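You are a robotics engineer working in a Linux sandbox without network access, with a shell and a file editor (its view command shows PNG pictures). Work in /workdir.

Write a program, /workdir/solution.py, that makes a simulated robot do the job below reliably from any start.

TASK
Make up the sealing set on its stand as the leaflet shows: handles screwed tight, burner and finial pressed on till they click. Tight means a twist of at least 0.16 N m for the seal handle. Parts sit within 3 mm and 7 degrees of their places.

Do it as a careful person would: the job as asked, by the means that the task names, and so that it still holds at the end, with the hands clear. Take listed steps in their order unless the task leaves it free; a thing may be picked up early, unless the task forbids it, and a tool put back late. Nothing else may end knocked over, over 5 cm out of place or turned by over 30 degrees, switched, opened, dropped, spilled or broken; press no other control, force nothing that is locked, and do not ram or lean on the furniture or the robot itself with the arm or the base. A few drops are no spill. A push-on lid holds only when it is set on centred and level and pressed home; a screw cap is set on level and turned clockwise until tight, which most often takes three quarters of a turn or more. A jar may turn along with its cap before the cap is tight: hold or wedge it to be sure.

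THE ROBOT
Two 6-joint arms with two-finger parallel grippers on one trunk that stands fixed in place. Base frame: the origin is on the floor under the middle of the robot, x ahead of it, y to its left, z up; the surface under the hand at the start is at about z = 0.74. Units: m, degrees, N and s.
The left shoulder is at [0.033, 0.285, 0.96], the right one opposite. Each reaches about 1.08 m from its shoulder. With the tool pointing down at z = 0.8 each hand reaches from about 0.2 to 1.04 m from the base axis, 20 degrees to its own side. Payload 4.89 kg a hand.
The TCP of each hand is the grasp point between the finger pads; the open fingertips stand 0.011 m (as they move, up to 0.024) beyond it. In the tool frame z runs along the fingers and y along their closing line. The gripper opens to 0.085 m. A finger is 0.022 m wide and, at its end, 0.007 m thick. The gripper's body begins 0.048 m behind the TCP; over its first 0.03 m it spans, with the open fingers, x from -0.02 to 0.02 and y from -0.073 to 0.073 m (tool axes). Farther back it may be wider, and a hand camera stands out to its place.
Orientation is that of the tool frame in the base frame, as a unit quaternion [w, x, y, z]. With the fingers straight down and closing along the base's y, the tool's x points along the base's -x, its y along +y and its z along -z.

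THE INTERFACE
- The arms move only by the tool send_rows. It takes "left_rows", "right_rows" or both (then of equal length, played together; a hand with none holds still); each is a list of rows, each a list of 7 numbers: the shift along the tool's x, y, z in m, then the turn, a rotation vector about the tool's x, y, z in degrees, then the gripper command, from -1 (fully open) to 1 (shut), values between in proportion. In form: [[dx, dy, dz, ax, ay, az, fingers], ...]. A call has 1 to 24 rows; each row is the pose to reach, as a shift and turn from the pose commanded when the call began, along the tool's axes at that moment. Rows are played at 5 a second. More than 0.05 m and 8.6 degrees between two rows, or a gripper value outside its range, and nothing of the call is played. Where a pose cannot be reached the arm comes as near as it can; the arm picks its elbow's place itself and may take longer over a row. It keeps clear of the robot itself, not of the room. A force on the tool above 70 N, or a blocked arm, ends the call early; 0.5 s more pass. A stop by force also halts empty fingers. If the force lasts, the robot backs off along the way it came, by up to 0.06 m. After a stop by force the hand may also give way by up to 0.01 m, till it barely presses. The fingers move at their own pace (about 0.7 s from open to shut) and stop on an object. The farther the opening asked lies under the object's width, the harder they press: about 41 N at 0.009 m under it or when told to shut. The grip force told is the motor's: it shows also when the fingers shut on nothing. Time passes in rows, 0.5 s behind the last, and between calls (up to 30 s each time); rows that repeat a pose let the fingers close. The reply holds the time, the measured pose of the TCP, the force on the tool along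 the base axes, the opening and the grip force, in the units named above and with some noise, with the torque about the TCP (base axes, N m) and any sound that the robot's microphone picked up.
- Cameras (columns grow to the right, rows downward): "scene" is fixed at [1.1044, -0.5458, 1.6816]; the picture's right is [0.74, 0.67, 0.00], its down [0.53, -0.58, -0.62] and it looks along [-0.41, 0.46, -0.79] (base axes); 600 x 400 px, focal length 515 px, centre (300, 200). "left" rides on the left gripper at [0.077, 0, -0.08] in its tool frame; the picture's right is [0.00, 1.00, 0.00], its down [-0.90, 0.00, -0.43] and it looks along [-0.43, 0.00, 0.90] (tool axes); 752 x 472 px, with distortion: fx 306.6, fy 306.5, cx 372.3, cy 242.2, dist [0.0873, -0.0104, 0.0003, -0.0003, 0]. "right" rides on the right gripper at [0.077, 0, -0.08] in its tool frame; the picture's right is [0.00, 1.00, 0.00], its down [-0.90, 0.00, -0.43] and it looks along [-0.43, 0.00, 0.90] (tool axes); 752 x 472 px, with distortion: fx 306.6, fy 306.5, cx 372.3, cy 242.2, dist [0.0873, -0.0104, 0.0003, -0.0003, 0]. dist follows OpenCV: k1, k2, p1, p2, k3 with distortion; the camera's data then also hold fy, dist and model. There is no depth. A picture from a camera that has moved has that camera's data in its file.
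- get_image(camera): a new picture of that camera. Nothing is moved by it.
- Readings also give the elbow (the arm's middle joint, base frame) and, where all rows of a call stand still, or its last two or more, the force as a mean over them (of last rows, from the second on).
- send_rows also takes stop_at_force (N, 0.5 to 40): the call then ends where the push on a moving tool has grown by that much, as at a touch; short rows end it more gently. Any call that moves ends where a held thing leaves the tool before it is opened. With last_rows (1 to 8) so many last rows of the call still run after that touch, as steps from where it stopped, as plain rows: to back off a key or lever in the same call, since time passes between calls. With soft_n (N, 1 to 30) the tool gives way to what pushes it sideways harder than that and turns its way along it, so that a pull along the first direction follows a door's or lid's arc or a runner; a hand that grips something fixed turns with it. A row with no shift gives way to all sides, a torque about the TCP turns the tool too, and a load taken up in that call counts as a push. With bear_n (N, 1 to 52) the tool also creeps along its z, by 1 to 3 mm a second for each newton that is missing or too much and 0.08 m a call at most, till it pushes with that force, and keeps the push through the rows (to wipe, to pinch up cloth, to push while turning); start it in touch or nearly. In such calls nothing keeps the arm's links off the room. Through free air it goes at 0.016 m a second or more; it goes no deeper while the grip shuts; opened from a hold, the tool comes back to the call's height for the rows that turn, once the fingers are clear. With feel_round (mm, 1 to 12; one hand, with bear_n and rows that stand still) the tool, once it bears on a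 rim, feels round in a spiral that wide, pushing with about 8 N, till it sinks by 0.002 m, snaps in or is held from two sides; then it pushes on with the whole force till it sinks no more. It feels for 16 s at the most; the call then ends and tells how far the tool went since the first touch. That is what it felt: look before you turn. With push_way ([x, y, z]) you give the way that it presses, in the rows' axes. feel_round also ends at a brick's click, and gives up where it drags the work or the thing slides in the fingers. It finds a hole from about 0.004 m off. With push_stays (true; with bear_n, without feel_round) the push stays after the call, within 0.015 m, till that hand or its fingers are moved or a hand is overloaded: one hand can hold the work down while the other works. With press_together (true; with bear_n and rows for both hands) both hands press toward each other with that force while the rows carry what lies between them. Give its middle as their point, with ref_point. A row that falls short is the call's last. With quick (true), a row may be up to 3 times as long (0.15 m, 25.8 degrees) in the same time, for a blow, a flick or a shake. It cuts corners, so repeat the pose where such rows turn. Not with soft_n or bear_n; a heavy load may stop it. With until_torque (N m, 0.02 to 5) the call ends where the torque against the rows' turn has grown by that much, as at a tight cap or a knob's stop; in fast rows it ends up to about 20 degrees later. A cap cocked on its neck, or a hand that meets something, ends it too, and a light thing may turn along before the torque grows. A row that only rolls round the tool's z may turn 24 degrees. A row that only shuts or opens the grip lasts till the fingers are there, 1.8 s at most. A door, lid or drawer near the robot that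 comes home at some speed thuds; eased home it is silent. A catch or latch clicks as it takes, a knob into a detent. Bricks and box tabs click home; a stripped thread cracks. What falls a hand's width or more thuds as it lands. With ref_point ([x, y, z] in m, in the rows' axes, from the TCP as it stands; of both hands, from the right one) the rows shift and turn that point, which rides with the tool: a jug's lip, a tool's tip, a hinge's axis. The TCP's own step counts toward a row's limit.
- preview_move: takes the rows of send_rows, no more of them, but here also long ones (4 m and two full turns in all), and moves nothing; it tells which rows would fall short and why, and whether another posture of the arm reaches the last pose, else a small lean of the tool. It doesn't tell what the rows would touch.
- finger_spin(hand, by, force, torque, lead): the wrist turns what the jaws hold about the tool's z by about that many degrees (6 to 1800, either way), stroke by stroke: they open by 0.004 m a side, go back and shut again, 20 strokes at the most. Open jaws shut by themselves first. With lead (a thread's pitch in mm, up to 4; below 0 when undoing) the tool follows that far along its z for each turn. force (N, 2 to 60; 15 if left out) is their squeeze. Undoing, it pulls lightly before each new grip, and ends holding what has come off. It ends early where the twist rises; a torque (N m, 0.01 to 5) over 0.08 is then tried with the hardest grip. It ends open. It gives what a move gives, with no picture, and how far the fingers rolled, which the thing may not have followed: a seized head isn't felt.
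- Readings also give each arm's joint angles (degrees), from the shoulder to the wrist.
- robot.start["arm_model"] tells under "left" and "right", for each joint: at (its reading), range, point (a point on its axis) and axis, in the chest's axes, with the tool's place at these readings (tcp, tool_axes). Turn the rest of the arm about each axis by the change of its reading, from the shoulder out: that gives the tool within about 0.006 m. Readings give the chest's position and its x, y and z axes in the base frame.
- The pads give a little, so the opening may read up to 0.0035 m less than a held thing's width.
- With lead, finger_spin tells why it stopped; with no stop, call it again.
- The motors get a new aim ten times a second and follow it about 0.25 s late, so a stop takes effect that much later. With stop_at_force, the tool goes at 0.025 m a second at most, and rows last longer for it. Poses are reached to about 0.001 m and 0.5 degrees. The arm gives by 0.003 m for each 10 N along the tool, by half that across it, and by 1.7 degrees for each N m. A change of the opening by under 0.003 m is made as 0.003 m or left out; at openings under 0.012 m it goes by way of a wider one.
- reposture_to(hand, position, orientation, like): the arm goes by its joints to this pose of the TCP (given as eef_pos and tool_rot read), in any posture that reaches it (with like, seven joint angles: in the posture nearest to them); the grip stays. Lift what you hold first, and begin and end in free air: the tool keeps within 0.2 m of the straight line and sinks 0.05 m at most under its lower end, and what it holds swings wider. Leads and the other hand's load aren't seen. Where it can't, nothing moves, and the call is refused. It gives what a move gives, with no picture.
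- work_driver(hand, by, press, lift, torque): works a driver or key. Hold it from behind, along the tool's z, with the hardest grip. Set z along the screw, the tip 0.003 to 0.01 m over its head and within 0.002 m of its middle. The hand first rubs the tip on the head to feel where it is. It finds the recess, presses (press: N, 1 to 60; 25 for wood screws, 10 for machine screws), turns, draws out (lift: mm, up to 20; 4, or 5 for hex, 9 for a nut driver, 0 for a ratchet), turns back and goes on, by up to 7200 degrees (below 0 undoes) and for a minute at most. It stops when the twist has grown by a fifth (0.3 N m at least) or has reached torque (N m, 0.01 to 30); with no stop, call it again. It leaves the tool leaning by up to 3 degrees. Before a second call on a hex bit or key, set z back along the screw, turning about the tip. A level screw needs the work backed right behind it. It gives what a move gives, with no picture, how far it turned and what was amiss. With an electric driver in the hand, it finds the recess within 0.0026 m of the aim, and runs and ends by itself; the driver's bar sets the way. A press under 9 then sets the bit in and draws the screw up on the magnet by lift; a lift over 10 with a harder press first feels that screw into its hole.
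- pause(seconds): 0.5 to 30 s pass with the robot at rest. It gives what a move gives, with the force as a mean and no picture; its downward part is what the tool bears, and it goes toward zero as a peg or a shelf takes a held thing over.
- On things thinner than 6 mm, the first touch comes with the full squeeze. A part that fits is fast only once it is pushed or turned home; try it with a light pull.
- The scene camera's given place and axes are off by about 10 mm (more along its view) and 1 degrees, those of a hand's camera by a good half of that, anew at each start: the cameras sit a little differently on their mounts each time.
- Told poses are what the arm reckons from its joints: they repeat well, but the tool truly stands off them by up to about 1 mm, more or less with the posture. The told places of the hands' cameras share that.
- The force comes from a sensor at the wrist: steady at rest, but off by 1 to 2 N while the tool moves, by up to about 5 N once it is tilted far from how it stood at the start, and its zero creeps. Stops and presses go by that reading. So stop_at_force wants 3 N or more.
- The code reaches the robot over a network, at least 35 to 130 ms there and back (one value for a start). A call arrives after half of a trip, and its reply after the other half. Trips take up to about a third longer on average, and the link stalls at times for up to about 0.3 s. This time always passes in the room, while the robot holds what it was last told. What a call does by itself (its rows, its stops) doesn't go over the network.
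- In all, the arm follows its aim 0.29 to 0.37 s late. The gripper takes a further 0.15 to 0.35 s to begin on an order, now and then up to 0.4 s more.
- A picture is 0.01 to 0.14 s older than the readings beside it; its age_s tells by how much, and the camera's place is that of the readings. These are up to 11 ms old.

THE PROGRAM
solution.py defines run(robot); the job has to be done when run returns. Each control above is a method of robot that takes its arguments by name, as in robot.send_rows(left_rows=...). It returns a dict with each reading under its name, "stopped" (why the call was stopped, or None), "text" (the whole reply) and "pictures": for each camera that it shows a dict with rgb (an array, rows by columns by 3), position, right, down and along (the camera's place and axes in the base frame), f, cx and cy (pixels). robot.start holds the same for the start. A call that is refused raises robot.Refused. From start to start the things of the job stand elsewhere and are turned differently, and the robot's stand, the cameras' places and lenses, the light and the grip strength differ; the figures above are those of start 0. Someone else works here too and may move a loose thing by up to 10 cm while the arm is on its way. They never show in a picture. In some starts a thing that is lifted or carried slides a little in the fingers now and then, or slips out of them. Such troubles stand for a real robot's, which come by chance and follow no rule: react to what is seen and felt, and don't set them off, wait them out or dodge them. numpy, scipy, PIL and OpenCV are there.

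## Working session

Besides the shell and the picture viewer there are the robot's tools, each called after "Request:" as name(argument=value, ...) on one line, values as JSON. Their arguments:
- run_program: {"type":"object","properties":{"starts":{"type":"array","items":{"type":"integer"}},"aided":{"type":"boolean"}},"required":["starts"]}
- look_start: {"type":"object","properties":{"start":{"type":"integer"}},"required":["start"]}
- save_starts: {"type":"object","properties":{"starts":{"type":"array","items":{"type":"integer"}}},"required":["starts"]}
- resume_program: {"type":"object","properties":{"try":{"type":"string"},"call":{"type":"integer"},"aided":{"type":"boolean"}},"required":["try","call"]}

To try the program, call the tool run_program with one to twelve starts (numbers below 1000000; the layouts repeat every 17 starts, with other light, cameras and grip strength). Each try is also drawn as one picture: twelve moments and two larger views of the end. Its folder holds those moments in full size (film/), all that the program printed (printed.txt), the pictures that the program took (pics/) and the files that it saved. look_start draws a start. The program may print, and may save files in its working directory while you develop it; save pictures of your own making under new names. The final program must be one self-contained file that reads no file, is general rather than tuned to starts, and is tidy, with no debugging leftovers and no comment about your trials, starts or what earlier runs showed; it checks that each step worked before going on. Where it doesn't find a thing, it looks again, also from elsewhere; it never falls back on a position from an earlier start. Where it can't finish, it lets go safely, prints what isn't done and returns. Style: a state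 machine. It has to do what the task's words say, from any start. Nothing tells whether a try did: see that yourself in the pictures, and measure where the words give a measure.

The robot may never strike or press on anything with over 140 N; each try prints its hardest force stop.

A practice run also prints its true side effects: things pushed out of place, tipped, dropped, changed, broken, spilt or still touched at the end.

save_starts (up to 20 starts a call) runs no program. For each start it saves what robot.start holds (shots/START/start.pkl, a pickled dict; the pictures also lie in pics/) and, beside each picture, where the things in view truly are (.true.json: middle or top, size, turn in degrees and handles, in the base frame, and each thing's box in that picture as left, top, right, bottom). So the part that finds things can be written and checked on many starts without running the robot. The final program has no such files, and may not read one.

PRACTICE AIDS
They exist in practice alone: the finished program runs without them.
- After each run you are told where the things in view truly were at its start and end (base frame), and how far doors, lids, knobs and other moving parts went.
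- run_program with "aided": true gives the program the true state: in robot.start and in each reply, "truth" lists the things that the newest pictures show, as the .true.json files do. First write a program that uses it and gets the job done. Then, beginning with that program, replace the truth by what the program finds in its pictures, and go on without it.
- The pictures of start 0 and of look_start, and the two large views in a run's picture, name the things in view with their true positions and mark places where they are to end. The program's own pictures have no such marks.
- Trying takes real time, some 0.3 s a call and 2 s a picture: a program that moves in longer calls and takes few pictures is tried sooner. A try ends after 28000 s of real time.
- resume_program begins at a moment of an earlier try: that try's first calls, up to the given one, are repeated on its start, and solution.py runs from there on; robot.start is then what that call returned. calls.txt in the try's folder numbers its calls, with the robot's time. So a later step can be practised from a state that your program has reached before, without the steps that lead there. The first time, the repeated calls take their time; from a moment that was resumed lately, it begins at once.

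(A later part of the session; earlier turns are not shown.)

```bash
cd /workdir && cat src/d_arm.py src/e_world.py
```

```text
# ---------------------------------------------------------------- the arms

JOINT_LIMITS = np.array([(-100, 100), (-60, 105), (15, 158), (-20, 215), (25, 155), (-171, 171)])
SIGN = {'left': 1, 'right': -1}
DOWN = np.diag([-1.0, 1, -1])
SHUT = 0.0


class Trouble(Exception):
    """A step did not work out; the state machine decides how to go on."""


def tool_axes(yaw, pitch=0.0):
    return turn(Z, yaw) @ DOWN @ turn(Y, pitch)


def shoulder(side):
    return np.array([0.06, 0.42 * SIGN[side], 0.96])


def posture(side, tool):
    """The arm's joint angles and the middles of its joints from the hand to the shoulder; None if out of reach.
    The last angle grows as the tool turns about its own z."""
    mirror = np.array([1, -SIGN[side], 1])
    base = shoulder('right')
    x, z = tool.R[:, 0] * mirror, tool.R[:, 2] * mirror
    wrist = tool.p * mirror - 0.242 * z - base
    if length(wrist[:2]) < 0.2:
        return None
    pan = np.arctan2(wrist[1], wrist[0]) - np.arcsin(0.134 / length(wrist[:2]))
    ahead, aside = np.array([[np.cos(pan), np.sin(pan), 0], [-np.sin(pan), np.cos(pan), 0]])
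    link = unit(cross(z, aside))
    knuckle = wrist - 0.1 * link
    bend = ((knuckle @ ahead) ** 2 + knuckle[2] ** 2 - 0.425 ** 2 - 0.392 ** 2) / (2 * 0.425 * 0.392)
    if abs(bend) > 1:
        return None
    elbow = np.arccos(bend)
    lift = np.arctan2(knuckle @ ahead, knuckle[2]) - np.arctan2(0.392 * np.sin(elbow), 0.425 + 0.392 * bend)
    angles = np.degrees([pan, lift, elbow, lift + elbow + np.pi / 2 - np.arctan2(link @ ahead, link[2]),
                         np.arccos(z @ aside), -SIGN[side] * np.arctan2(cross(x, link) @ z, -link @ x)])
    if (angles < JOINT_LIMITS[:, 0]).any() or (angles > JOINT_LIMITS[:, 1]).any():
        return None
    elbow_at = 0.425 * (np.sin(lift) * ahead + np.cos(lift) * Z)
    joints = np.array([wrist + 0.11 * z, wrist, knuckle, knuckle - 0.14 * aside, elbow_at, elbow_at + 0.138 * aside,
                       0.138 * aside])
    return angles, (joints + base) * mirror


def within_reach(side, tool):
    """The pose, drawn toward the shoulder until the arm reaches it."""
    inward = unit((shoulder(side) - tool.p) * [1, 1, 0])
    for by in np.arange(0, 0.4, 0.01):
        if posture(side, tool.shifted(by * inward)):
            return tool.shifted((by + 0.01) * inward) if by else tool
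    raise Trouble(f'a place is out of reach of the {side} arm')


def vantage(side, target, yaw, distance, pitch=0):
    """A pose of the tool in which its camera looks at the target from a distance, between and ahead of the fingers."""
    R = tool_axes(bearing(target - shoulder(side)) + yaw, pitch)
    return within_reach(side, Pose(target - R @ (CAMERA_PLACE + distance * unit(Z - 0.3 * X)), R))


def between(side, start, goal):
    """A function from 0..1 to the poses on the straight way, twisting round the way that the wrist allows, and the
    way's length and turn."""
    axis, tilt = unit(cross(start.R[:, 2], goal.R[:, 2])), angle_between(start.R[:, 2], goal.R[:, 2])
    twist = bearing(((turn(axis, tilt) @ start.R).T @ goal.R)[:, 0])
    ends = [posture(side, pose) for pose in (start, goal)]
    if None not in ends:
        wanted = ends[1][0][5] - ends[0][0][5]
        twist = wanted + wrap(twist - wanted)

    def at(share):
        return Pose(start.p + share * (goal.p - start.p), turn(axis, tilt * share) @ start.R @ turn(Z, twist * share))
    return at, length(goal.p - start.p), float(np.hypot(tilt, twist))


def eased(effort):
    """Shares of a way that takes so many full-speed rows, with a soft start and end."""
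    for count in itertools.count(1):
        rows = np.arange(1, count + 1)
        steps = np.minimum(np.minimum(0.5 * rows, 0.22 * rows[::-1] ** 1.4), 1)
        if steps.sum() >= effort:
            return np.cumsum(steps) / steps.sum()


class Hand:
    """One arm. pose is where its tool is measured to be, aim where it was told to go."""

    def __init__(self, robot, side):
        self.robot, self.side = robot, side
        self.camera = Camera()
        self.asked, self.clicked = OPEN, False
        self.read(robot.start)
        self.lose_aim()

    def read(self, reply):
        side = self.side
        w, x, y, z = reply[side + '_tool_rot']
        self.pose = Pose(reply[side + '_eef_pos'], Rotation.from_quat([x, y, z, w]).as_matrix())
        self.force, self.torque = np.array(reply[side + '_force']), np.array(reply[side + '_ft_torque'])
        self.opening, self.squeeze = reply[side + '_grip_width'], reply[side + '_grip_force']
        self.text, self.stopped = reply.get('text', ''), reply.get('stopped')
        self.clicked |= any(line.startswith('heard') and ('snap' in line or 'click' in line)
                            for line in self.text.splitlines())

    def lose_aim(self):
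        self.aim, self.doubt = self.pose, np.diag([1.5 * MM] * 3 + [0.02] * 3) ** 2

    def move_aim(self, pose):
        """Rows are relative to the aim, so an error in its turn grows into an error of place along the way."""
        growth = np.eye(6)
        growth[:3, 3:] = np.cross(np.eye(3), pose.p - self.aim.p).T
        self.aim, self.doubt = pose, growth @ self.doubt @ growth.T + np.diag([0.03 * MM] * 3 + [1e-4] * 3) ** 2

    def correct_aim(self):
        """In free air the tool stands close to its aim: a Kalman step brings the two together."""
        gap = np.r_[self.pose.p - self.aim.p, Rotation.from_matrix(self.pose.R @ self.aim.R.T).as_rotvec()]
        noise = np.diag([0.5 * MM] * 3 + [0.004] * 3) ** 2
        if gap @ np.linalg.solve(self.doubt + noise, gap) > 40:
            return self.lose_aim()
        gain = self.doubt @ np.linalg.inv(self.doubt + noise)
        change = gain @ gap
        self.aim = Pose(self.aim.p + change[:3], turn(np.degrees(change[3:]), 1) @ self.aim.R)
        self.doubt -= gain @ self.doubt

    def play(self, poses, **options):
        """Sends the tool through the poses, one a row. Returns whether it went all the way."""
        fingers = float(np.clip(1 - 2 * self.asked / OPEN, -1, 1))
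        for first in range(0, len(poses), 24):
            batch = poses[first:first + 24]
            steps = [self.aim.inverse() @ pose for pose in batch]
            rows = [[*step.p.tolist(), *Rotation.from_matrix(step.R).as_rotvec(degrees=True).tolist(), fingers]
                    for step in steps]
            self.read(self.robot.send_rows(**{self.side + '_rows': rows}, **options))
            if self.stopped and "row's line" in self.text:
                way = unit(batch[-1].p - self.aim.p)
                self.move_aim(self.aim.shifted(way * ((self.pose.p - self.aim.p) @ way)))
                self.doubt[:3, :3] += np.outer(way, way) * MM ** 2
                return False
            if self.stopped or 'out of reach' in self.text or 'bear_n' in options:
                self.lose_aim()
                return False
            self.move_aim(batch[-1])
        return True

    def travel(self, *goals, speed=0.07):
        poses = []
        for start, goal in zip([self.aim, *goals], goals):
            at, distance, degrees = between(self.side, start, goal)
            if distance > 0.05 * MM or degrees > 0.05:
                poses += [at(share) for share in eased(max(distance / speed, degrees / 20))]
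        if poses:
            if not self.play(poses + poses[-1:], quick=True):
                raise Trouble(f'the {self.side} arm was stopped on its way')
            self.correct_aim()

    def feel(self, way, newtons, row=5 * MM):
        """Moves by way until something pushes back. Returns whether it did."""
        count = max(int(np.ceil(length(way) / row)), 1)
        return not self.play([self.aim.shifted(way * k / count) for k in range(1, count + 1)], stop_at_force=newtons)

    def rest(self, rows=2, **options):
        return self.play([self.aim] * rows, **options)

    def fingers(self, opening):
        self.asked = opening
        self.rest(1)

    def downward(self):
        return (-self.aim.R[2]).tolist()

    def holds(self, grasp):
        narrowest, widest = max(grasp.width - 6 * MM, 3 * MM), grasp.width + grasp.skew + 3 * MM
        return self.asked == SHUT and narrowest < self.opening < widest

    def look(self):
        picture = self.robot.get_image(camera=self.side)['pictures'][self.side]
        return View(picture, self.camera, self.pose, self.opening)


# ---------------------------------------------------------------- what is on the table

MOST_TILT = 3.5


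class World:
    """The stand, trays and leaflet, the loose parts, and the steps with the parts that are on the stand. refuted are
    parts that a close look did not bear out; shunned are poses of the tool in which the present step went wrong."""

    def __init__(self):
        self.fixtures, self.loose, self.steps = {}, [], leaflet_steps()
        self.refuted, self.shunned = [], []

    @property
    def stand(self):
        return self.fixtures['stand']

    @property
    def seal_tray(self):
        return self.fixtures['seal tray']

    @property
    def mounted(self):
        return [step.part for step in self.steps if step.part]

    def things(self, apart=None):
        return [thing for thing in [*self.fixtures.values(), *self.loose, *self.mounted] if thing is not apart]

    def missing(self):
        return Counter(step.kind for step in self.steps if not step.part) - Counter(part.kind for part in self.loose)

    def has_part(self, step):
        return step.part is not None or any(part.kind == step.kind for part in self.loose)

    def floor(self, points):
        """The height of the level surface under each point."""
        heights = np.full(len(points), TABLE_Z)
        for kind in FLOORS.keys() & self.fixtures.keys():
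            thing = self.fixtures[kind]
            over = (np.abs(thing.pose.into(points)[:, :2]) < thing.shape.high[:2]).all(axis=1)
            heights[over] = np.maximum(heights[over], TABLE_Z + FLOORS[kind])
        for part in self.mounted:
            if part.kind.endswith('spool'):
                over = np.linalg.norm((points - part.pose.p)[:, :2], axis=1) < part.shape.high[0]
                heights[over] = part.pose.p[2] + part.shape.height
        return heights

    def seat(self, step, height):
        """The pose of a step's part with its underside at this height (mm) of the stand."""
        seat = self.stand.pose @ Pose(np.array([*step.place, height]) * MM)
        if step.on and step.on.part:
            seat.p[:2] = step.on.part.pose.out(Z * step.on.part.shape.height)[:2]
        return seat

    def move_stand(self, pose):
        change = pose @ self.stand.pose.inverse()
        self.stand.pose = pose
        for part in self.mounted:
            part.pose = change @ part.pose

    def sits(self, part, lowest, highest):
        """Whether a part is upright, with its underside between two heights (mm) of the stand."""
        return part.tilt < MOST_TILT and lowest < self.stand.pose.into(part.pose.p)[2] / MM < highest

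    def refit_stand(self, views):
        """Takes the stand's pose from pictures, also if it has been moved. Returns whether they bear it out."""
        stand = self.stand.at(self.stand.pose)
        share, count = fit(stand, views, self.loose + self.mounted, (2, 2, 1), (0, 0, 1), (4, 2.5, 1.5))
        if share < 0.55 and match(stand, views, 0.13, 45) > 0.4:
            share, count = fit(stand, views, [], (5, 5, 1), (0, 0, 3), (8, 4, 2.5, 1.5))
        if share < 0.55 or count < 40:
            return False
        self.move_stand(stand.pose)
        return True

    def fit_seated(self, part, views, apart=None, rise_mm=2.5):
        """Fits a part that stands in its place on the stand, and returns its likeness. A baton has so much play in
        its hole that it can lean to any side."""
        others, upright = self.things(apart or part), part.pose
        fit(part, views, others, (0.5, 0.5, rise_mm), (0, 0, part.shape.square), (5, 2.5, 1.5))
        like = likeness(part, views, others)
        if part.kind.endswith('baton') and len(views) > 1:
            to_beat = max((like or 0) + 0.15, 0.5)
            for lean in itertools.product((-6, 0, 6), (-6, 0, 6), [0]):
                leaning = part.at(upright.turned(turn(upright.R @ lean, 1), upright.out(Z * 7 * MM)))
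                fit(leaning, views, others, (0.7, 0.7, 1), (1, 1, 1), (4, 2.5, 1.5))
                if (better := likeness(leaning, views, others) or 0) > to_beat:
                    like = to_beat = better
                    part.pose = leaning.pose
        return like

    def find_tray(self, kind, views, near, within=0.11):
        """Looks for a tray round a place. Returns whether its rim is clearly seen."""
        tray = Thing(kind, flat_pose(*near[:2], TABLE_Z))
        if match(tray, views, within, 45) < 0.35:
            return False
        sure = fit(tray, views, self.loose, (3, 3, 0), (0, 0, 1.5), (4, 2.5, 1.5))[0] > 0.55
        if sure or kind not in self.fixtures:
            self.fixtures[kind] = tray
        return sure

    def find_leaflet(self, views):
        """The leaflet leans back behind the seal tray."""
        behind = Pose((-0.16, 0, 0), turn(Z, 90) @ turn(X, 90 - LEAFLET_LEAN))
        leaflet = self.fixtures['leaflet'] = Thing('leaflet', self.seal_tray.pose @ behind)
        match_leaflet(leaflet, views, 0.12, 10)
        fit(leaflet, views, [], (6, 6, 0), (0, 0, 2), (5, 3, 2))

    def settle(self, part, views, shift_mm=2, others=None):
        """Fits a loose part as it rests on a level floor, or as it leans if that fits clearly better. Returns its
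        likeness."""
        others = self.things(part) if others is None else others
        turns = part.shape.square or 10 < part.tilt < 170
        fit(part, views, others, (shift_mm, shift_mm, 0), (0, 0, 10 * turns), (2 * shift_mm, 3, 2, 1.5))
        level = likeness(part, views, others)
        if level and len(views) > 1:
            leaning = part.at(part.pose)
            fit(leaning, views, others, (1, 1, 2), (4, 4, 2 * turns), (4, 3, 2, 1.5))
            better = likeness(leaning, views, others) or 0
            if better > level + 0.12 and np.abs(leaning.skin - part.skin)[:, 2].max() > 2 * MM:
                part.pose = leaning.pose
                return better
        return level

    def track(self, part, view):
        """Fits a loose part that may have rolled or been nudged a little way, or lie the other way round. Returns its
        likeness."""
        others = self.things(part)

        def fitted(pose, handicap=0.1):
            seen = part.at(pose)
            return (self.settle(seen, [view], 3, others) or 0) - handicap, seen.pose

        fits = [fitted(part.pose, 0), fitted(part.pose @ part.shape.reversal)]
        if fits[0][0] < 0.75:
            fits += [fitted(part.pose.shifted(shift)) for shift in grid_of(np.zeros(3), 12 * MM, 3 * MM)]
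        like, part.pose = max(fits, key=lambda entry: entry[0])
        return like

    def times_refuted(self, part):
        return sum(other.kind == part.kind and length(other.middle - part.middle) < 4 * MM for other in self.refuted)

    def overlaps(self, part):
        """Whether a part would be inside another one, in the table or a tray, or deeper in the stand than its holes
        allow."""
        floor = self.floor(part.middle[None])[0]
        return (part.middle[2] < floor + 2 * MM or part.skin[:, 2].min() < min(floor, TABLE_Z + TRAY_FLOOR) - 6 * MM
                or any(length(other.middle - part.middle) < other.shape.size + part.shape.size
                       and np.mean(other.distance(part.inside) < 0) > 0.1 for other in self.loose + self.mounted))

    def search(self, *areas, dropped=None):
        """Looks for the missing parts in areas, each given by its middle and pictures of it: first for clear standing
        ones, then for lying ones too. Parts of the kind that may have been dropped can also lean on something, if
        that fits clearly better. Returns those found."""
        grids, centres = [], cKDTree([centre[:2] for centre, _ in areas])
        for centre, views in areas:
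            spots = grid_of(centre, 0.2 if dropped else 0.26, 2 * MM)
            spots[:, 2] = self.floor(spots)
            own = np.linalg.norm((spots - centre)[:, :2], axis=1) < centres.query(spots[:, :2])[0] + 0.07
            grids.append((spots[own], views))
        found, known = [], len(self.loose)
        for attitude, least in (('standing', np.inf if dropped else 0.7), ('lying', 0.62), ('leaning', 0.5)):
            for kind, (spots, views) in itertools.product(self.missing(), grids):
                if attitude != 'leaning' or kind == dropped:
                    found += [(quality - 0.1 * (attitude == 'leaning'), quality, part)
                              for quality, part in self.candidates(kind, views, spots, attitude)]
            for _, quality, part in sorted(found, key=lambda entry: -entry[0]):
                if quality > least and self.missing()[part.kind] and not self.overlaps(part):
                    self.loose.append(part)
        return self.loose[known:]

    def candidates(self, kind, views, spots, attitude):
        """The best guesses at a part, fitted, each with its quality. The finial's outline also fits inside the
        larger brass parts."""
        found, most = [], self.missing()[kind] + (24 if attitude == 'leaning' else 4)
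        for score, part in guesses(kind, views, spots, attitude):
            if len(found) > most or score < 0.2:
                break
            if not self.overlaps(part) and not any(part.is_near(other) for _, other in found):
                bold = part.shape.material in ('red', 'green', 'blue')
                vague = attitude == 'leaning' and part.shape.size < 20 * MM
                quality = (score + (self.settle(part, views, 3) or 0)) / 2 + 0.08 * bold - 0.1 * vague
                if kind == 'finial':
                    quality -= 0.4 * overflow(part, views)
                found.append((quality - 0.1 * self.times_refuted(part), part))
        return found

    def review(self, views, centre, radius):
        """Refits the loose parts near a place, and returns those that are no longer where they were."""
        gone = []
        for part in self.loose:
            if length((part.middle - centre)[:2]) < radius and part not in views[0].carried:
                seen = part.at(part.pose)
                like = self.settle(seen, views, 2.5, self.things(part))
                if like is not None and like < 0.2:
                    gone.append(part)
                elif like is not None and like > 0.55:
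                    part.pose = seen.pose
        return gone


MARGIN = 15 * MM
LINK_SHARES = np.linspace(0, 1, 14)[:, None, None]
LINK_RADII = np.array([(0.042, 0.072, 0.072, 0.072, 0.09, 0.09)] + [(0.042, 0.046, 0.046, 0.05, 0.062, 0.06)] * 13)


class Room:
    """The space that the things leave free, apart from the part that is being handled. Gaps count up to MARGIN."""

    def __init__(self, world, apart=None):
        self.world = world
        cloud = np.vstack([thing.skin for thing in world.things(apart)])
        self.cloud = cloud[np.argsort(cloud[:, 2])]
        self.heights = self.cloud[:, 2].copy()
        self.tree = cKDTree(self.cloud)

    def hand_gap(self, tool, opening, shifts=((0, 0, 0),)):
        """The gap under the hand at a pose, and round it at shifts from that pose."""
        hand = gripper(opening)
        corners = tool.out(hand.corners)
        gap = min((corners[:, 2] - self.world.floor(corners)).min(), MARGIN)
        if gap <= 0:
            return gap
        low, high = hand.corners.min(axis=0) - MARGIN, hand.corners.max(axis=0) + MARGIN
        for shift in shifts:
            local = tool.shifted(shift).into(
                self.cloud[np.searchsorted(self.heights, corners[:, 2].min() + shift[2] - MARGIN):])
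            gap = min(gap, hand.distance(local[((local > low) & (local < high)).all(axis=1)]))
            if gap <= 0:
                break
        return gap

    def arm_gap(self, joints):
        middles = joints[:-1] + LINK_SHARES * np.diff(joints, axis=0)
        free = np.minimum(self.tree.query(middles, distance_upper_bound=0.11)[0], middles[..., 2] - TABLE_Z)
        return min((free - LINK_RADII).min(), MARGIN)

    def part_gap(self, skin):
        return min(self.tree.query(skin, distance_upper_bound=MARGIN)[0].min(),
                   (skin[:, 2] - self.world.floor(skin)).min(), MARGIN)

    def gap(self, hand, tool, load):
        """The least gap round the arm, the hand and the points of its load (tool frame); below zero out of reach."""
        arm = posture(hand.side, tool)
        if arm is None:
            return -1.0
        return min(self.arm_gap(arm[1]), self.hand_gap(tool, hand.opening),
                   self.hand_gap(tool, hand.asked) if load is None else self.part_gap(tool.out(load)))

    def is_clear(self, hand, start, goal, load, margin):
        at, distance, degrees = between(hand.side, start, goal)
        shares = np.linspace(0, 1, int(distance / 0.012 + degrees / 7) + 2)
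        return all(self.gap(hand, at(share), load) >= margin for share in shares)

    def route(self, hand, goal, load=None):
        """Waypoints up, across and down to the goal; up at a slant if something overhangs the arm. An empty hand
        crosses above the height of any loose part."""
        start = hand.aim
        if self.gap(hand, goal, load) < 0:
            raise Trouble(f'there is no room for the {hand.side} arm')
        margins = [min(self.gap(hand, pose, load) - 2 * MM, 3 * MM) for pose in (start, goal)]
        lowest = max(min(start.p[2], goal.p[2]), TABLE_Z + 0.125 if load is None else 0)
        for aside, height in itertools.product(0.05 * np.array([0 * X, X, Y, -Y, -X]), np.arange(lowest, 1.25, 0.015)):
            up, across = (within_reach(hand.side, pose.raised(height)) for pose in (start.shifted(aside), goal))
            if (self.is_clear(hand, up, across, load, 0.8 * MARGIN) and self.is_clear(hand, start, up, load, margins[0])
                    and self.is_clear(hand, across, goal, load, margins[1])):
                return up, across, goal
        raise Trouble(f'there is no free way for the {hand.side} arm')
```

```bash
cd /workdir && cat src/f_plan.py
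```

```text
# ---------------------------------------------------------------- planning

PITCHES = (0, 15, -15, 30, -30, 45, -45, 60, -60, 90, -90, 135, -135, 180)
SWEEP = np.array([0, 12, 25, 45, 70, 100]) * MM
STEEPEST = 56
RELEASE_TILTS = (0, 15, 30)


@dataclass
class Grasp:
    """The tool's pose in the part's frame, the width held, and the opening with which the fingers come and go. A part
    that is taken askew may stay up to skew wider between them."""
    tool: Pose
    width: float
    opening: float
    cost: float = 0.0
    skew: float = 0.0


def grasp_at(tip, pitch, width, play=4.5 * MM, cost=0.0):
    R = tool_axes(0, pitch)
    return Grasp(Pose(tip - R[:, 2] * fingertip(width), R), width, width + 2 * play, cost)


@cache
def work_grasps(kind):
    """The ways to hold a part to screw or press it on: from straight above, or leaning for a longer reach."""
    height, width = np.multiply(SHAPES[kind].work, MM)
    return [grasp_at(Z * (height + 11 * MM * np.sin(np.radians(abs(pitch)))), pitch, width, 3.7 * MM * (width > 0),
                     abs(pitch) / 4) for pitch in (0, 8, -8, 15, -15, 22, -22)]


@cache
def grasps(kind):
    """The ways to hold a part across its axis, the best first."""
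    shape, found = SHAPES[kind], []
    for (low, high, width, cost), pitch in itertools.product(shape.grips, PITCHES):
        axis = np.outer(np.arange(low + 0.25, high, 0.5), Z) * MM
        for across, height in itertools.product(range(-12, 13, 3), np.arange(low - 8, high + 8, 2 + (high > 70) * 3)):
            tip = np.array([across, 0, height]) * MM
            off_axis = np.clip(across, -4.5, 4.5) if shape.square and width > 10 and abs(pitch) == 45 else 0
            stretch = axis + off_axis * MM * X
            x, _, z = Pose(tip, tool_axes(0, pitch)).into(stretch).T / MM
            touched = (np.abs(x) < 8.5) & (z < -1) & (z > -35)
            cover = touched.sum() / 2
            if cover < 4:
                continue
            lever = abs(stretch[touched, 2].mean() - shape.middle[2]) / MM
            merit = (cost + max(12 - cover, 0) ** 2 / 14 + (35 - cover) / 25 + lever / 30
                     + (abs(x[touched].mean()) + abs(off_axis)) / 3)
            for play, extra in ((4.5 * MM, 0), (2.5 * MM, 2)):
                grasp = grasp_at(tip, pitch, width * MM, play, merit + extra)
                skin = grasp.tool.into(shape.skin[::2])
                if (gripper(grasp.width + 2 * MM).distance(skin) > 0.5 * MM
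                        and gripper(grasp.opening).distance(np.vstack([skin + Z * by for by in SWEEP[:4]])) > 2 * MM):
                    found.append(grasp)
    return sorted(found, key=lambda grasp: grasp.cost)


@cache
def skew_grasps(kind):
    """The ways to take a lying part askew or by its ends, to get it away from a wall."""
    shape, found = SHAPES[kind], []
    width = (shape.high - shape.low).min()
    for degrees, across, depth in itertools.product(range(0, 360, 10), range(-6, 7, 3), (3, 6)):
        R = turn(X, degrees) @ tool_axes(0, 90)
        x, y, _ = Pose(shape.middle, R).into(shape.skin).T
        between_pads = y[np.abs(x - across * MM) < 14 * MM]
        span = np.ptp(between_pads)
        tcp = shape.middle + R @ [across * MM, between_pads.min() + span / 2, depth * MM - fingertip(span)]
        cost = 2 * span / width + (abs(across) - depth) / 3
        if span < OPEN - 6 * MM:
            found.append(Grasp(Pose(tcp, R), width, span + 6 * MM, cost, span - width))
    return sorted(found, key=lambda grasp: grasp.cost)


def equivalents(shape, pose, either_end=False):
    """The poses in which a part looks the same as in this one."""
    axis = pose.R[:, 2]
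    lying = abs(axis[2]) < 0.9
    if lying and not shape.square:
        level = unit(cross(Z, axis))
        pose = Pose(pose.p, np.c_[cross(level, axis), level, axis])
    ends = [pose, pose @ shape.reversal] if either_end and shape.reversible else [pose]
    turns = np.arange(0, 360, 90 if shape.square else 10 if lying else 15)
    return [end @ flat_pose(0, 0, 0, degrees) for end in ends for degrees in turns]


def crowding(gap):
    return np.where(gap < 1.2 * MM, np.inf, np.maximum(6 - gap / MM, 0) ** 2 / 5)


def open_costs(poses, grasp, floors=0.0):
    """What the hand's lean and its nearness to the floor cost with the part at each of the poses."""
    ups = np.reshape([pose.R[2] for pose in poses], (-1, 3))
    leans = np.degrees(np.arccos(np.clip(-ups @ grasp.tool.R[:, 2], -1, 1)))
    lowest = (ups @ grasp.tool.out(gripper(grasp.width).corners).T).min(axis=1) + [pose.p[2] for pose in poses]
    return np.where(leans > STEEPEST, np.inf, leans / 12 + crowding(lowest - floors))


def best_way(room, hand, poses, grasp, limit=np.inf):
    """Of the poses that a part may have, the one at which the hand comes and goes best with this grasp: its cost and
    the pose, or None if all cost more than limit."""
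    least = open_costs(poses, grasp, room.world.floor(np.reshape([pose.p for pose in poses], (-1, 3))))
    best = None
    for k in np.argsort(least):
        if least[k] >= limit:
            break
        tool = poses[k] @ grasp.tool
        cost = angle_between(tool.R[:, 2], -Z) / 12
        if cost + crowding(room.hand_gap(tool, grasp.width, ())) >= limit or not (arm := posture(hand.side, tool)):
            continue
        _, _, elbow, _, _, wrist = arm[0]
        cost += max(35 - elbow, 0) / 10 + abs(wrist) / 250 + 3 * sum(map(tool.is_near, room.world.shunned))
        if cost >= limit:
            continue
        back = -tool.R[:, 2]
        arms = [arm, *(posture(hand.side, tool.shifted(by * way)) for by in (0.06, 0.11) for way in (Z, back))]
        if not all(arms[:3]):
            continue
        gap = room.hand_gap(tool, grasp.opening, np.outer(SWEEP, back))
        if cost + crowding(gap) < limit:
            gap = min(gap, room.hand_gap(tool, grasp.width, np.outer(SWEEP, Z)),
                      *(room.arm_gap(arm[1]) - 8 * MM for arm in arms if arm))
            if cost + crowding(gap) < limit:
                limit = cost + crowding(gap)
                best = limit, poses[k]
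    return best


def stroke_room(room, hand, pose, grasp):
    """How far the hand can turn a part about its axis from this pose: anticlockwise and clockwise."""
    def is_free(degrees):
        tool = pose @ flat_pose(0, 0, 0, degrees) @ grasp.tool
        arm = posture(hand.side, tool)
        return (arm and arm[0][2] > 22 and room.arm_gap(arm[1]) > 8 * MM
                and room.hand_gap(tool, grasp.opening, [-Z * 8 * MM]) > 1.5 * MM)
    return [8 * len(list(itertools.takewhile(is_free, way * np.arange(8, 360, 8)))) for way in (1, -1)]


def best_screwing(room, hand, poses, grasp, limit=np.inf):
    """As best_way, for the pose from which the hand can turn the part farthest."""
    if way := best_way(room, hand, poses, grasp, limit):
        back, on = stroke_room(room, hand, way[1], grasp)
        cost = way[0] + 600 / max(back + on, 1) - 1.7
        for degrees in range(back, -1, -8) if back + on > 60 and cost < limit else ():
            if start := best_way(room, hand, [way[1] @ flat_pose(0, 0, 0, degrees)], grasp):
                return cost, start[1]
    return None


@dataclass
class Move:
    """One move of a part, from pick to goal. If it isn't final, the goal is a free place from which to go on."""
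    cost: float
    hand: Hand
    part: Thing
    grasp: Grasp
    pick: Pose
    goal: Pose
    final: bool


def best_move(room, hand, part, choices, goals, final, limit):
    """The cheapest move with a grasp that suits both the part as it is and a goal; None if none is under limit."""
    picks = equivalents(part.shape, part.pose, either_end=True)
    best_goal = best_screwing if final and part.kind == 'handle' else best_way
    best = None
    for grasp in choices:
        if grasp.cost >= limit:
            break
        if pick := best_way(room, hand, picks, grasp, limit - grasp.cost):
            if goal := best_goal(room, hand, goals, grasp, limit - grasp.cost - pick[0]):
                limit = grasp.cost + pick[0] + goal[0]
                best = Move(limit, hand, part, grasp, pick[1], goal[1], final)
    return best


def reaches(hand, point, spare=0.0):
    """Whether the hand gets over a point with its fingers straight down."""
    outward = unit((point - shoulder(hand.side)) * [1, 1, 0])
    return all(posture(hand.side, Pose(point + spare * outward + Z * height, tool_axes(bearing(outward))))
               for height in (0.04, 0.16))


def free_spots(world, room, hands, near):
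    """The roomiest level places between the trays or in them that all the hands reach."""
    points = grid_of(world.stand.pose.p, 0.4, 0.02)
    ahead = world.seal_tray.pose.R[:, 0]
    offsets = points - world.stand.pose.p
    points = points[(offsets @ ahead > -0.22) & (offsets @ ahead < 0.12) & (np.abs(offsets @ cross(Z, ahead)) < 0.33)]
    points[:, 2] = world.floor(points)
    space = np.min([room.tree.query(points + Z * height)[0] for height in (0.005, 0.04)], axis=0)
    order = np.argsort(-np.minimum(space, 0.07) + 0.05 * np.linalg.norm(points - near, axis=1))
    spots = []
    for point in points[order[space[order] > 0.03]]:
        if (len(spots) < 3 and all(length(point - spot) > 0.05 for spot in spots)
                and all(reaches(hand, point, 0.02) for hand in hands)):
            spots.append(point)
    return spots


def on_foot(kind, tilt):
    """Poses in which a part stands on z = 0: flat, or on the edge of its foot if it falls upright from that tilt."""
    shape = SHAPES[kind]
    return [Pose().turned(turn(Y, degrees), np.sign(degrees) * shape.high * X) for degrees in {tilt, -tilt}
            if tilt < 0.52 * bearing((shape.middle[2], shape.high[0]))]


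def standing_at(kind, spots, tilt):
    return [pose @ foot for foot in on_foot(kind, tilt) for spot in spots
            for pose in equivalents(SHAPES[kind], Pose(spot))]


@cache
def righting_grasps(kind):
    """For either side of the camera, the best grasp with which to stand a lying part up on an open floor, and what
    it costs apart from the pick."""
    def least(poses, grasp):
        return open_costs(poses, grasp).min(initial=np.inf)

    lying = [resting_poses(kind, 'lying')[0] @ flat_pose(0, 0, 0, yaw) for yaw in (0, 180)]
    costs = [(grasp, grasp.cost + min(least(on_foot(kind, tilt), grasp) + tilt / 6 for tilt in RELEASE_TILTS))
             for grasp in grasps(kind)]
    costs.sort(key=lambda entry: entry[1] + least(lying, entry[0]))
    return [next(entry for entry in costs if side * entry[0].tool.R[0, 2] > 0) for side in (1, -1)]


def lying_at(room, hand, kind, spots):
    """Poses in which a part lies on a spot so that the hand can then stand it up, and what that would cost."""
    shape, options = SHAPES[kind], []
    rests = [pose for pose in resting_poses(kind, 'lying') if abs(pose.R[2, 2]) < 0.2]
    for spot, rest, (grasp, cost) in itertools.product(spots, rests[::len(rests) // 8], righting_grasps(kind)):
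        if room.part_gap(rest.shifted(spot + Z * MARGIN).out(shape.skin)) > 8 * MM:
            if way := best_way(room, hand, equivalents(shape, rest.shifted(spot), either_end=True), grasp):
                options.append((way[0] + cost + 1, way[1]))
    options = sorted(options, key=lambda option: option[0])[:4]
    poses = [pose for _, rest in options for pose in equivalents(shape, rest, either_end=True)]
    return poses, options[0][0] if options else np.inf


def free_goals(room, hand, kind, spots):
    """The ways to put a part down for a hand to take it anew: sets of poses, each with what it costs later on."""
    standing = [(standing_at(kind, spots, tilt), tilt / 6) for tilt in RELEASE_TILTS]
    return [*standing, lying_at(room, hand, kind, spots)]


def plan_step(world, hands, step):
    """Plans to put a part straight on the stand. Failing that, to stand it up or to lay it down in a free place.
    None if no part can be got at."""
    seats = equivalents(SHAPES[step.kind], world.seat(step, step.rest))
    parts = [part for part in world.loose if part.kind == step.kind]
    in_the_way = [part for part in parts if np.linalg.norm((part.skin - seats[0].p)[:, :2], axis=1).min() < 0.02]
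    parts = [(part, Room(world, part)) for part in in_the_way or parts]
    choices = work_grasps(step.kind) if step.kind == 'handle' else grasps(step.kind)
    best = None
    for (part, room), hand in itertools.product(parts, hands):
        switch = 0 if hand is hands[0] else 1.5
        if move := best_move(room, hand, part, choices, seats, True, best.cost - switch if best else 20):
            best, move.cost = move, move.cost + switch
    nearest = min(hands, key=lambda hand: length(shoulder(hand.side) - seats[0].p))
    for family in (grasps, skew_grasps):
        if best:
            break
        for (part, room), hand in itertools.product(parts, hands):
            finisher = hand if reaches(hand, seats[0].p) else nearest
            options = free_goals(room, finisher, step.kind, free_spots(world, room, {hand, finisher}, part.middle))
            for goals, later in options if family is grasps else options[-1:]:
                limit = (best.cost if best else 40) - later
                if move := best_move(room, hand, part, family(step.kind), goals, False, limit):
                    best, move.cost = move, move.cost + later
    return best


def plan_aside(world, move, held):
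    """Plans to put down a part that is in the fingers: in a free place, or else where it came from."""
    room = Room(world, move.part)
    grasp = Grasp(held.inverse(), move.grasp.width, move.grasp.opening)
    spots = free_spots(world, room, [move.hand], move.hand.aim.p)
    ways = (best_way(room, move.hand, goals, grasp) for goals, _ in free_goals(room, move.hand, move.part.kind, spots))
    cost, goal = next(filter(None, ways), (move.cost, move.pick))
    return Move(cost, move.hand, move.part, move.grasp, move.pick, goal, False)


def plan_fastening(world, hands, part):
    """The hand and grasp with which to screw or press a part that is set on."""
    room, poses = Room(world, part), equivalents(part.shape, part.pose)
    best_goal = best_screwing if part.kind == 'handle' else best_way
    moves = [Move(way[0] + grasp.cost + 1.5 * switch, hand, part, grasp, way[1], way[1], True)
             for (switch, hand), grasp in itertools.product(enumerate(hands), work_grasps(part.kind))
             if (way := best_goal(room, hand, poses, grasp))]
    if not moves:
        raise Trouble('there is no room to fasten the part')
    return min(moves, key=lambda move: move.cost)
```

```bash
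cd /workdir && cat src/g_job.py
```

```text
# ---------------------------------------------------------------- the job

TIGHT = 0.25
THREAD_LEAD = 1 * MM
MOST_SETBACKS = 12


class State(Enum):
    SURVEY = auto()     # find the stand, trays, leaflet and parts, and calibrate the cameras
    CHOOSE = auto()     # take the next step of the leaflet
    FIND = auto()       # look again for parts that aren't where they were
    PLAN = auto()       # choose the part, the hand and the grasp
    APPROACH = auto()   # go over the part and look at it
    GRASP = auto()
    CARRY = auto()      # go over the goal and look at it and at the part in the fingers
    INSERT = auto()
    SET_DOWN = auto()   # put the part in a free place, to take it anew
    SCREW = auto()
    PRESS = auto()
    CHECK = auto()      # see that the part is home
    INSPECT = auto()    # see that the whole set is in place
    RECOVER = auto()
    FINISH = auto()
    END = auto()


class Job:
    def __init__(self, robot):
        self.robot, self.world = robot, World()
        self.hands = [Hand(robot, 'left'), Hand(robot, 'right')]
        self.step = self.move = self.held = self.last_seen = None
        self.surveyed, self.setbacks, self.inspections, self.slid = False, 0, 0, 0.0

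    def run(self, state=State.SURVEY):
        while state is not State.END:
            try:
                state = getattr(self, state.name.lower())()
            except (Trouble, self.robot.Refused) as trouble:
                print(f'{self.step.name if self.step else "survey"}, {state.name}: {trouble}')
                state = State.END if state is State.FINISH else State.RECOVER
        undone = [step.name for step in self.world.steps if not step.done]
        print('Not done: ' + ', '.join(undone) if undone else 'The sealing set is made up.')

    # -------- moving and looking

    @property
    def hand(self):
        return self.hands[0]

    def go(self, goal):
        """Takes the working hand to a pose by a free way, with room under what it holds in case that slides."""
        if self.held is None:
            self.hand.travel(*Room(self.world).route(self.hand, goal))
        else:
            part = self.move.part
            load = self.held.out(part.shape.skin[::3])
            load = np.vstack([load, load - goal.R[2] * self.slack(goal)])
            self.hand.travel(*Room(self.world, part).route(self.hand, goal, load), speed=0.05)

    def slack(self, tool):
        """How far the held part can slide down and still be held, with the tool at this pose."""
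        top = (tool @ self.held).out(self.move.part.shape.skin)[:, 2].max()
        return np.clip(top - tool.out(Z * fingertip(self.move.grasp.width))[2] - 4 * MM, 0, 40 * MM)

    def park(self):
        sign = SIGN[self.hand.side]
        self.go(Pose((0.36, 0.6 * sign, 1.13), tool_axes(30 * sign)))

    def use(self, hand):
        if hand is not self.hand:
            self.park()
            self.hands.reverse()

    def use_nearest(self, place):
        if not reaches(self.hand, place):
            self.use(min(self.hands, key=lambda hand: length(shoulder(hand.side) - place)))

    def look_at_scene(self):
        return View(self.robot.get_image(camera='scene')['pictures']['scene'], Camera())

    def look_at(self, target, yaw, distance, pitch=0):
        self.hand.asked = OPEN
        self.go(vantage(self.hand.side, target, yaw, distance, pitch))
        return self.hand.look()

    def look_round(self, target, distance=0.27):
        """Pictures from three sides, a little different after each setback."""
        wrist = posture(self.hand.side, self.hand.aim)
        way = 1 if wrist and wrist[0][5] > 0 else -1
        swerve = 17 * (self.setbacks % 3)
        return [self.look_at(target, way * yaw + swerve, distance) for yaw in (-110, 0, 110)]

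    def hover(self, part, grasp):
        """The pose from which the hand goes straight along its fingers to a grasp."""
        tool = part.pose @ grasp.tool
        tips = tool.out(Z * fingertip(grasp.opening))
        rise = max(part.skin[:, 2].max() + 0.02, TABLE_Z + 0.075, tips[2] + 0.03) - tips[2]
        return within_reach(self.hand.side, tool.shifted(tool.R[:, 2] * max(rise / tool.R[2, 2], -0.11)))

    def close_in(self, part, grasp):
        """From the hover pose, goes round the part and shuts the fingers."""
        hand, tool = self.hand, part.pose @ grasp.tool
        way = tool.R[:, 2] * min((tool.p - hand.aim.p) @ tool.R[:, 2], 0.08)
        hand.travel(tool.shifted(-way), speed=0.03)
        if hand.feel(way, 5) and length(hand.pose.p - tool.p) > 1.5 * MM:
            raise Trouble('the fingers met something on their way')
        hand.fingers(SHUT)
        if grasp.width and not hand.holds(grasp):
            raise Trouble(f'the fingers shut to {hand.opening / MM:.0f} mm, not on the part')

    def let_go(self, part, grasp):
        hand = self.hand
        hand.fingers(grasp.opening)
        self.held = None
        back = -hand.aim.R[:, 2]
        clear = part.skin[:, 2].max() + 0.02 - hand.aim.out(Z * fingertip(grasp.opening))[2]
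        hand.travel(within_reach(hand.side, hand.aim.shifted(back * np.clip(clear / back[2], 0.03, 0.1))), speed=0.03)

    def forget(self, part, refuted=True):
        self.last_seen = part.middle
        self.world.loose = [other for other in self.world.loose if other is not part]
        if refuted:
            self.world.refuted.append(part)

    # -------- states

    def survey(self):
        world = self.world
        scene = self.look_at_scene()
        first_views = [scene, *(hand.look() for hand in self.hands)]
        for hand in self.hands:
            hand.travel(within_reach(hand.side, hand.aim.raised(1.1)))
        self.find_stand(first_views)
        areas = []
        for hand in sorted(self.hands, key=lambda each: each.side != 'right'):
            self.use(hand)
            kind = TRAYS[hand.side]
            beside = world.stand.pose.p - 0.27 * Y if kind == 'seal tray' else world.seal_tray.pose.out(0.53 * Y)
            overview = self.look_at(beside, 0, 0.4)
            within = 0.11 + 0.03 * self.setbacks
            world.find_tray(kind, [overview], beside, within)
            if kind == 'seal tray' and kind in world.fixtures:
                world.find_leaflet([scene, overview])
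            areas.append((world.stand.pose.p, self.calibrate_camera()))
            scene = self.look_at_scene()
            overview.update()
            near = world.fixtures[kind].pose.p if kind in world.fixtures else beside
            views = self.look_round(near + 0.02 * Z)
            if not world.find_tray(kind, [overview, *views], near, within):
                raise Trouble(f'the {kind} is not in sight')
            areas.append((world.fixtures[kind].pose.p, [overview, *views]))
            if kind == 'seal tray':
                align(scene, world.stand)
                world.find_leaflet([scene, overview, *views])
        world.search(*areas[1:])
        if missing := world.missing().keys():
            self.last_seen = world.fixtures[TRAYS['right' if missing & {'die', 'ferrule', 'handle'} else 'left']].middle
        self.surveyed = True
        return State.CHOOSE

    def find_stand(self, views):
        for yaw in (0, -40, 40):
            stands = [Thing('stand', flat_pose(0.75, 0.05, TABLE_Z)) for _ in views]
            scores = [match(stand, [view], 0.36, 180, 5 * MM) for stand, view in zip(stands, views)]
            if max(scores) > 0.5:
                self.world.fixtures['stand'] = stands[np.argmax(scores)]
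                return
            self.hand.travel(vantage(self.hand.side, np.array([0.75, 0, TABLE_Z]), yaw, 0.45))
            views = [self.hand.look()]
        raise Trouble('the stand is not in sight')

    def calibrate_camera(self):
        stand, views = self.world.stand, []
        for distance in (0.25, 0.3):
            views += self.look_round(stand.middle, distance)
            views.append(self.look_at(stand.middle, 30, distance, 25))
            if calibrate(stand, views):
                return views
        raise Trouble(f'the {self.hand.side} camera cannot be calibrated on the stand')

    def choose(self):
        world = self.world
        step = next((step for step in world.steps if not step.done), None)
        if step is None:
            return State.INSPECT
        if step is not self.step:
            self.step, self.setbacks, world.shunned = step, 0, []
        if self.last_seen is not None or not world.has_part(step):
            return State.FIND
        return self.fastening() if step.part else State.PLAN

    def fastening(self):
        if self.step.kind == 'handle':
            return State.SCREW
        return State.PRESS if SHAPES[self.step.kind].work else State.CHECK

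    def find(self):
        """Looks from place to place. If the part is nowhere, those that it can be mistaken for are sought anew."""
        world, step = self.world, self.step
        middle = world.stand.pose.p
        places = [] if self.last_seen is None else [self.last_seen]
        places += [*(world.fixtures[kind].pose.p for kind in TRAYS.values()), middle]
        places += [middle + [ahead, aside, 0] for ahead in (0.17, -0.2) for aside in (0, 0.3, -0.3)]
        self.last_seen = None
        for place in places:
            for part in self.look_over(place):
                if part.kind == step.kind and part.tilt > 1 and length((part.middle - place)[:2]) > 0.05:
                    world.loose = [other for other in world.loose if other is not part]
                    self.look_over(part.middle)
            if not world.missing()[step.kind]:
                break
        if not world.has_part(step):
            world.loose = [part for part in world.loose if part.shape.material != SHAPES[step.kind].material]
            raise Trouble('the part is nowhere to be seen')
        return State.CHOOSE

    def look_over(self, place):
        """Brings what is known of the things round a place up to date. Returns the parts newly found."""
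        world, step, place = self.world, self.step, np.array([*place[:2], TABLE_Z + 0.02])
        self.use_nearest(place)
        views = self.look_round(place, 0.29)
        for kind in TRAYS.values():
            if length(world.fixtures[kind].pose.p - place) < 0.25:
                world.find_tray(kind, views, world.fixtures[kind].pose.p)
        if length(world.stand.pose.p - place) < 0.25 and world.refit_stand(views) and not step.part:
            seated = Thing(step.kind, world.seat(step, step.rest))
            if (world.fit_seated(seated, views) or 0) > 0.6 and world.sits(seated, step.rest - 2, step.rest + 2):
                step.part = seated
        for part in world.review(views, place, 0.2):
            world.loose.remove(part)
        return world.search((place, views), dropped=step.kind)

    def plan(self):
        self.move = plan_step(self.world, self.hands, self.step)
        if self.move is None:
            for part in [part for part in self.world.loose if part.kind == self.step.kind]:
                self.forget(part)
            raise Trouble('no part can be got at')
        self.move.part.pose = self.move.pick
        return State.APPROACH

    def approach(self):
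        world, part, grasp = self.world, self.move.part, self.move.grasp
        self.use(self.move.hand)
        self.hand.asked = grasp.opening
        world.shunned.append(part.pose @ grasp.tool)
        self.go(self.hover(part, grasp))
        view = self.hand.look()
        if world.track(part, view) < (0.25 if world.times_refuted(part) else 0.45):
            self.forget(part)
            raise Trouble('the part is not where it was')
        if angle_between(part.axis, self.move.pick.R[:, 2]) > 45:
            raise Trouble('the part lies the other way round')
        if (gone := world.review([view], part.middle, 0.11)) and not self.setbacks:
            self.last_seen = gone[0].middle
            raise Trouble(f'a {gone[0].kind} nearby is not where it was')
        if not best_way(Room(world, part), self.hand, [part.pose], grasp):
            raise Trouble('there is less room for the fingers than there seemed to be')
        return State.GRASP

    def grasp(self):
        hand, part, grasp = self.hand, self.move.part, self.move.grasp
        self.close_in(part, grasp)
        held = grasp.tool.inverse()
        self.held = held.shifted((hand.pose.into(part.middle) - held.out(part.shape.middle)) * [1, 0, 1])
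        self.slid = 0.0
        self.lift_out()
        return State.CARRY

    def lift_out(self):
        """Lifts the held part straight up, out of any hole and off any pin."""
        hand, entry = self.hand, self.world.seat(self.step, self.step.entry).p
        foot = (hand.aim @ self.held).p
        rise = max(0.02, entry[2] + 0.008 - foot[2] if length((foot - entry)[:2]) < 0.02 else 0)
        hand.travel(hand.aim.shifted(Z * rise), speed=0.015)

    def carry(self):
        world, hand, move, step = self.world, self.hand, self.move, self.step
        part, before, tool = move.part, world.stand.pose, move.goal @ self.held.inverse()
        rise = max(25 * MM, self.slack(tool) + 5 * MM) + (step.depth if move.final else 0)
        self.go(within_reach(hand.side, tool.shifted(Z * rise)))
        view = hand.look()
        if not hand.holds(move.grasp):
            raise Trouble('the part has slipped out')
        slanted = min(move.pick.R[2, 2], move.goal.R[2, 2]) < 0.999 or self.setbacks > 2
        self.held = fit_held(part, self.held, view, world.things(part), self.slack(tool), slanted)
        self.slid += (move.goal @ self.held.inverse()).p[2] - tool.p[2]
        if not move.final:
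            world.review([view], move.goal.p, 0.11)
            return State.SET_DOWN
        if not world.refit_stand([view]):
            self.last_seen = world.stand.middle
            raise Trouble('the stand is not clearly seen')
        if step.on:
            world.fit_seated(step.on.part, [view], rise_mm=0)
        seat = world.seat(step, step.rest)
        shift = length(seat.p - move.goal.p)
        move.goal = Pose(seat.p, seat.R @ before.R.T @ move.goal.R)
        if shift > 8 * MM:
            raise Trouble('the stand has been moved')
        return State.INSERT

    def insert(self):
        """Lowers the part until it bears. On the rim it feels round; in the opening it pushes till it is down."""
        hand, move, step = self.hand, self.move, self.step
        seated = move.goal @ self.held.inverse()
        hand.clicked = False
        hand.travel(seated.shifted(Z * (step.depth + self.slack(seated) + 5 * MM)), speed=0.02)
        before = np.inf
        for attempt in range(5):
            short = self.lower_to(seated.p[2])
            if length((hand.pose.p - seated.p)[:2]) > 8 * MM:
                raise Trouble('the part has gone off its place')
            if short + self.slid < step.depth / 2 or (abs(short) < step.depth / 2 if step.on else self.is_caught()):
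                if short < 2.5 * MM or before - short < 0.5 * MM:
                    break
                before = short
                hand.rest(4, bear_n=10, push_way=hand.downward())
            elif attempt < 2:
                hand.rest(4, bear_n=10, feel_round=3 + attempt, push_way=hand.downward())
            else:
                raise Trouble('the part does not go in')
        self.world.loose.remove(move.part)
        step.part, move.part.pose = move.part, move.goal
        if step.kind == 'handle':
            return State.SCREW
        self.let_go(move.part, move.grasp)
        return State.CHECK if hand.clicked else self.fastening()

    def lower_to(self, height):
        """Lowers the tool until the part bears, which it should at the height. Returns how far above that it does."""
        hand, hanging = self.hand, self.hand.force[2]
        for _ in range(20):
            touched = hand.feel(Z * min(height - 2.5 * MM - hand.aim.p[2], -2.5 * MM), 4, 3 * MM)
            if not hand.holds(self.move.grasp):
                raise Trouble('the part has slipped out')
            if touched or hand.force[2] - hanging > 3:
                return hand.pose.p[2] - height
        raise Trouble('there is nothing under the part')

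    def is_caught(self):
        """Whether the part meets something to either side, as it does in its hole or on its pin."""
        hand, middle, pushes = self.hand, self.hand.aim.shifted(Z * MM), []
        for side in (1, -1, 0):
            hand.play([middle @ Pose(side * 2.5 * MM * Y)] * 4)
            pushes.append(hand.force @ middle.R[:, 1])
        return min(pushes[2] - pushes[0], pushes[1] - pushes[2]) > 1.5

    def set_down(self):
        hand, move, part = self.hand, self.move, self.move.part
        resting = move.goal @ self.held.inverse()
        hand.travel(resting.shifted(Z * (self.slack(resting) + 8 * MM)), speed=0.02)
        self.lower_to(resting.p[2])
        part.pose = move.goal
        if part.tilt < 45:
            part.pose = part.pose.turned(swing(part.axis, Z), min(part.skin, key=lambda point: point[2]))
        self.let_go(part, move.grasp)
        if self.setbacks > 1:
            self.forget(part, refuted=False)
        self.setbacks += 1
        return State.CHOOSE if self.setbacks <= MOST_SETBACKS else State.FINISH

    def take_hold(self):
        """Grips a part that is set on, to fasten it."""
        move = self.move = plan_fastening(self.world, self.hands, self.step.part)
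        move.part.pose = move.pick
        self.use(move.hand)
        self.hand.asked = move.grasp.opening
        self.go(self.hover(move.part, move.grasp))
        self.see_seated(self.step.home - 2.5, self.step.rest + 4)
        self.close_in(move.part, move.grasp)

    def screw(self):
        """Turns the handle in long strokes until the twist rises, then bit by bit until it is tight."""
        if self.held is None:
            self.take_hold()
        self.held = None
        hand, part, grasp = self.hand, self.step.part, self.move.grasp
        back, on = stroke_room(Room(self.world, part), hand, hand.aim @ grasp.tool.inverse(), grasp)
        span, idle, turned, bits = back + on, hand.torque[2], 0, 0
        while not bits or hand.torque[2] - idle < TIGHT:
            if turned > 11 * 360 or span < 40:
                raise Trouble('the handle does not get tight')
            if on < (4 if bits else 20):
                on += self.regrip(min(64, span - on) if bits else span - on)
                continue
            before = hand.aim
            if bits:
                self.twist(4, rests=2)
                bits = bits + 1 if bits < 12 or hand.torque[2] - idle > 0.08 else 0
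            elif not self.twist(on, until_torque=0.1):
                bits = 1
            stroke = wrap(-bearing((hand.aim.R @ before.R.T)[:, 0]) - 168) + 168
            on, turned = on - stroke, turned + max(stroke, 4)
        part.pose.p[2] = self.world.seat(self.step, self.step.home).p[2]
        self.let_go(part, grasp)
        return State.CHECK

    def twist(self, degrees, rests=0, lead=THREAD_LEAD, **options):
        """Turns the hand clockwise about the handle's axis, following the thread down."""
        tool = self.move.grasp.tool
        rows = int(np.ceil(abs(degrees) / (21 if tool.R[2, 2] < -0.999 else 8)))
        axis = self.hand.aim @ tool.inverse()
        poses = [axis @ flat_pose(0, 0, -lead * by / 360, -by) @ tool for by in np.arange(1, rows + 1) * degrees / rows]
        return self.hand.play(poses + poses[-1:] * rests, **options)

    def regrip(self, degrees):
        hand, grasp = self.hand, self.move.grasp
        hand.fingers(grasp.opening)
        if not self.twist(-degrees, rests=1, lead=0):
            raise Trouble('the hand cannot turn back')
        hand.fingers(SHUT)
        if not hand.holds(grasp):
            raise Trouble('the handle is no longer between the fingers')
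        return degrees

    def press(self):
        """Bears down on the part, harder each time, until it clicks."""
        self.take_hold()
        hand, step = self.hand, self.step
        hand.clicked = False
        hand.feel(-Z * 8 * MM, 4, 2 * MM)
        for newtons in (15, 25, 35, 45, 52):
            if not hand.clicked:
                hand.rest(6, bear_n=newtons, push_way=hand.downward())
        self.let_go(step.part, self.move.grasp)
        if not hand.clicked:
            raise Trouble('the part does not click')
        step.part.pose.p[2] = self.world.seat(step, step.home).p[2]
        return State.CHECK

    def see_seated(self, lowest, highest):
        """Sees that the step's part is in its place, between two heights (mm). If it isn't, it counts as loose."""
        world, step, part = self.world, self.step, self.step.part
        back, asked = self.hand.aim, self.hand.asked
        for second_look in (False, True):
            views = self.look_round(part.middle, 0.22) if second_look else [self.hand.look()]
            seen = part.at(part.pose)
            like = world.fit_seated(seen, views, apart=part) or 0
            if like > 0.4 and world.sits(seen, lowest, highest):
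                part.pose = seen.pose
                if second_look:
                    self.hand.asked = asked
                    self.go(back)
                return
        step.part = None
        if like > 0.5:
            world.loose.append(seen)
        self.last_seen = part.middle
        raise Trouble('the part is not in its place')

    def check(self):
        step = self.step
        self.see_seated(step.home - 3, step.home + 2.5)
        step.part.pose.p[2] = self.world.seat(step, step.home).p[2]
        step.done = True
        return State.CHOOSE

    def inspect(self):
        """Takes up again the steps whose parts lean or have left the stand."""
        world = self.world
        self.inspections += 1
        self.use_nearest(world.stand.pose.p)
        views = self.look_round(world.stand.middle + 0.03 * Z, 0.3)
        world.refit_stand(views)
        for step in world.steps:
            seen = step.part.at(step.part.pose)
            like = world.fit_seated(seen, views, apart=step.part)
            if seen.tilt > MOST_TILT:
                world.loose.append(seen)
            if seen.tilt > MOST_TILT or (like is not None and like < 0.2):
                step.part, step.done = None, False
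        complete = all(step.done for step in world.steps)
        return State.FINISH if complete or self.inspections > 2 else State.CHOOSE

    def recover(self):
        hand, move = self.hand, self.move
        self.setbacks += 1
        if self.setbacks > MOST_SETBACKS:
            return State.FINISH
        if not self.surveyed:
            return State.SURVEY
        hand.rest()
        if self.held is not None and hand.holds(move.grasp):
            self.lift_out()
            if self.setbacks % 2 == 0:
                self.world.shunned.append(move.goal @ move.grasp.tool)
                self.move = plan_aside(self.world, move, self.held)
            return State.CARRY
        self.withdraw()
        return State.CHOOSE

    def withdraw(self):
        """Opens the fingers and draws the hand back from whatever it is near."""
        hand = self.hand
        if self.held is not None:
            self.move.part.pose = hand.pose @ self.held
            self.forget(self.move.part, refuted=False)
            self.held = None
        if hand.asked == SHUT:
            hand.fingers(hand.opening + 7 * MM)
        if hand.aim.p[2] < TABLE_Z + 0.13:
            self.last_seen = hand.aim.p if self.last_seen is None else self.last_seen
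            hand.travel(within_reach(hand.side, hand.aim.shifted(-0.06 * hand.aim.R[:, 2])), speed=0.02)

    def finish(self):
        """Puts down what is still held and takes the hand clear."""
        if self.held is not None and self.hand.holds(self.move.grasp):
            self.move = plan_aside(self.world, self.move, self.held)
            self.carry()
            self.set_down()
        self.withdraw()
        if self.world.fixtures:
            self.park()
        return State.END


def run(robot):
    Job(robot).run()
```

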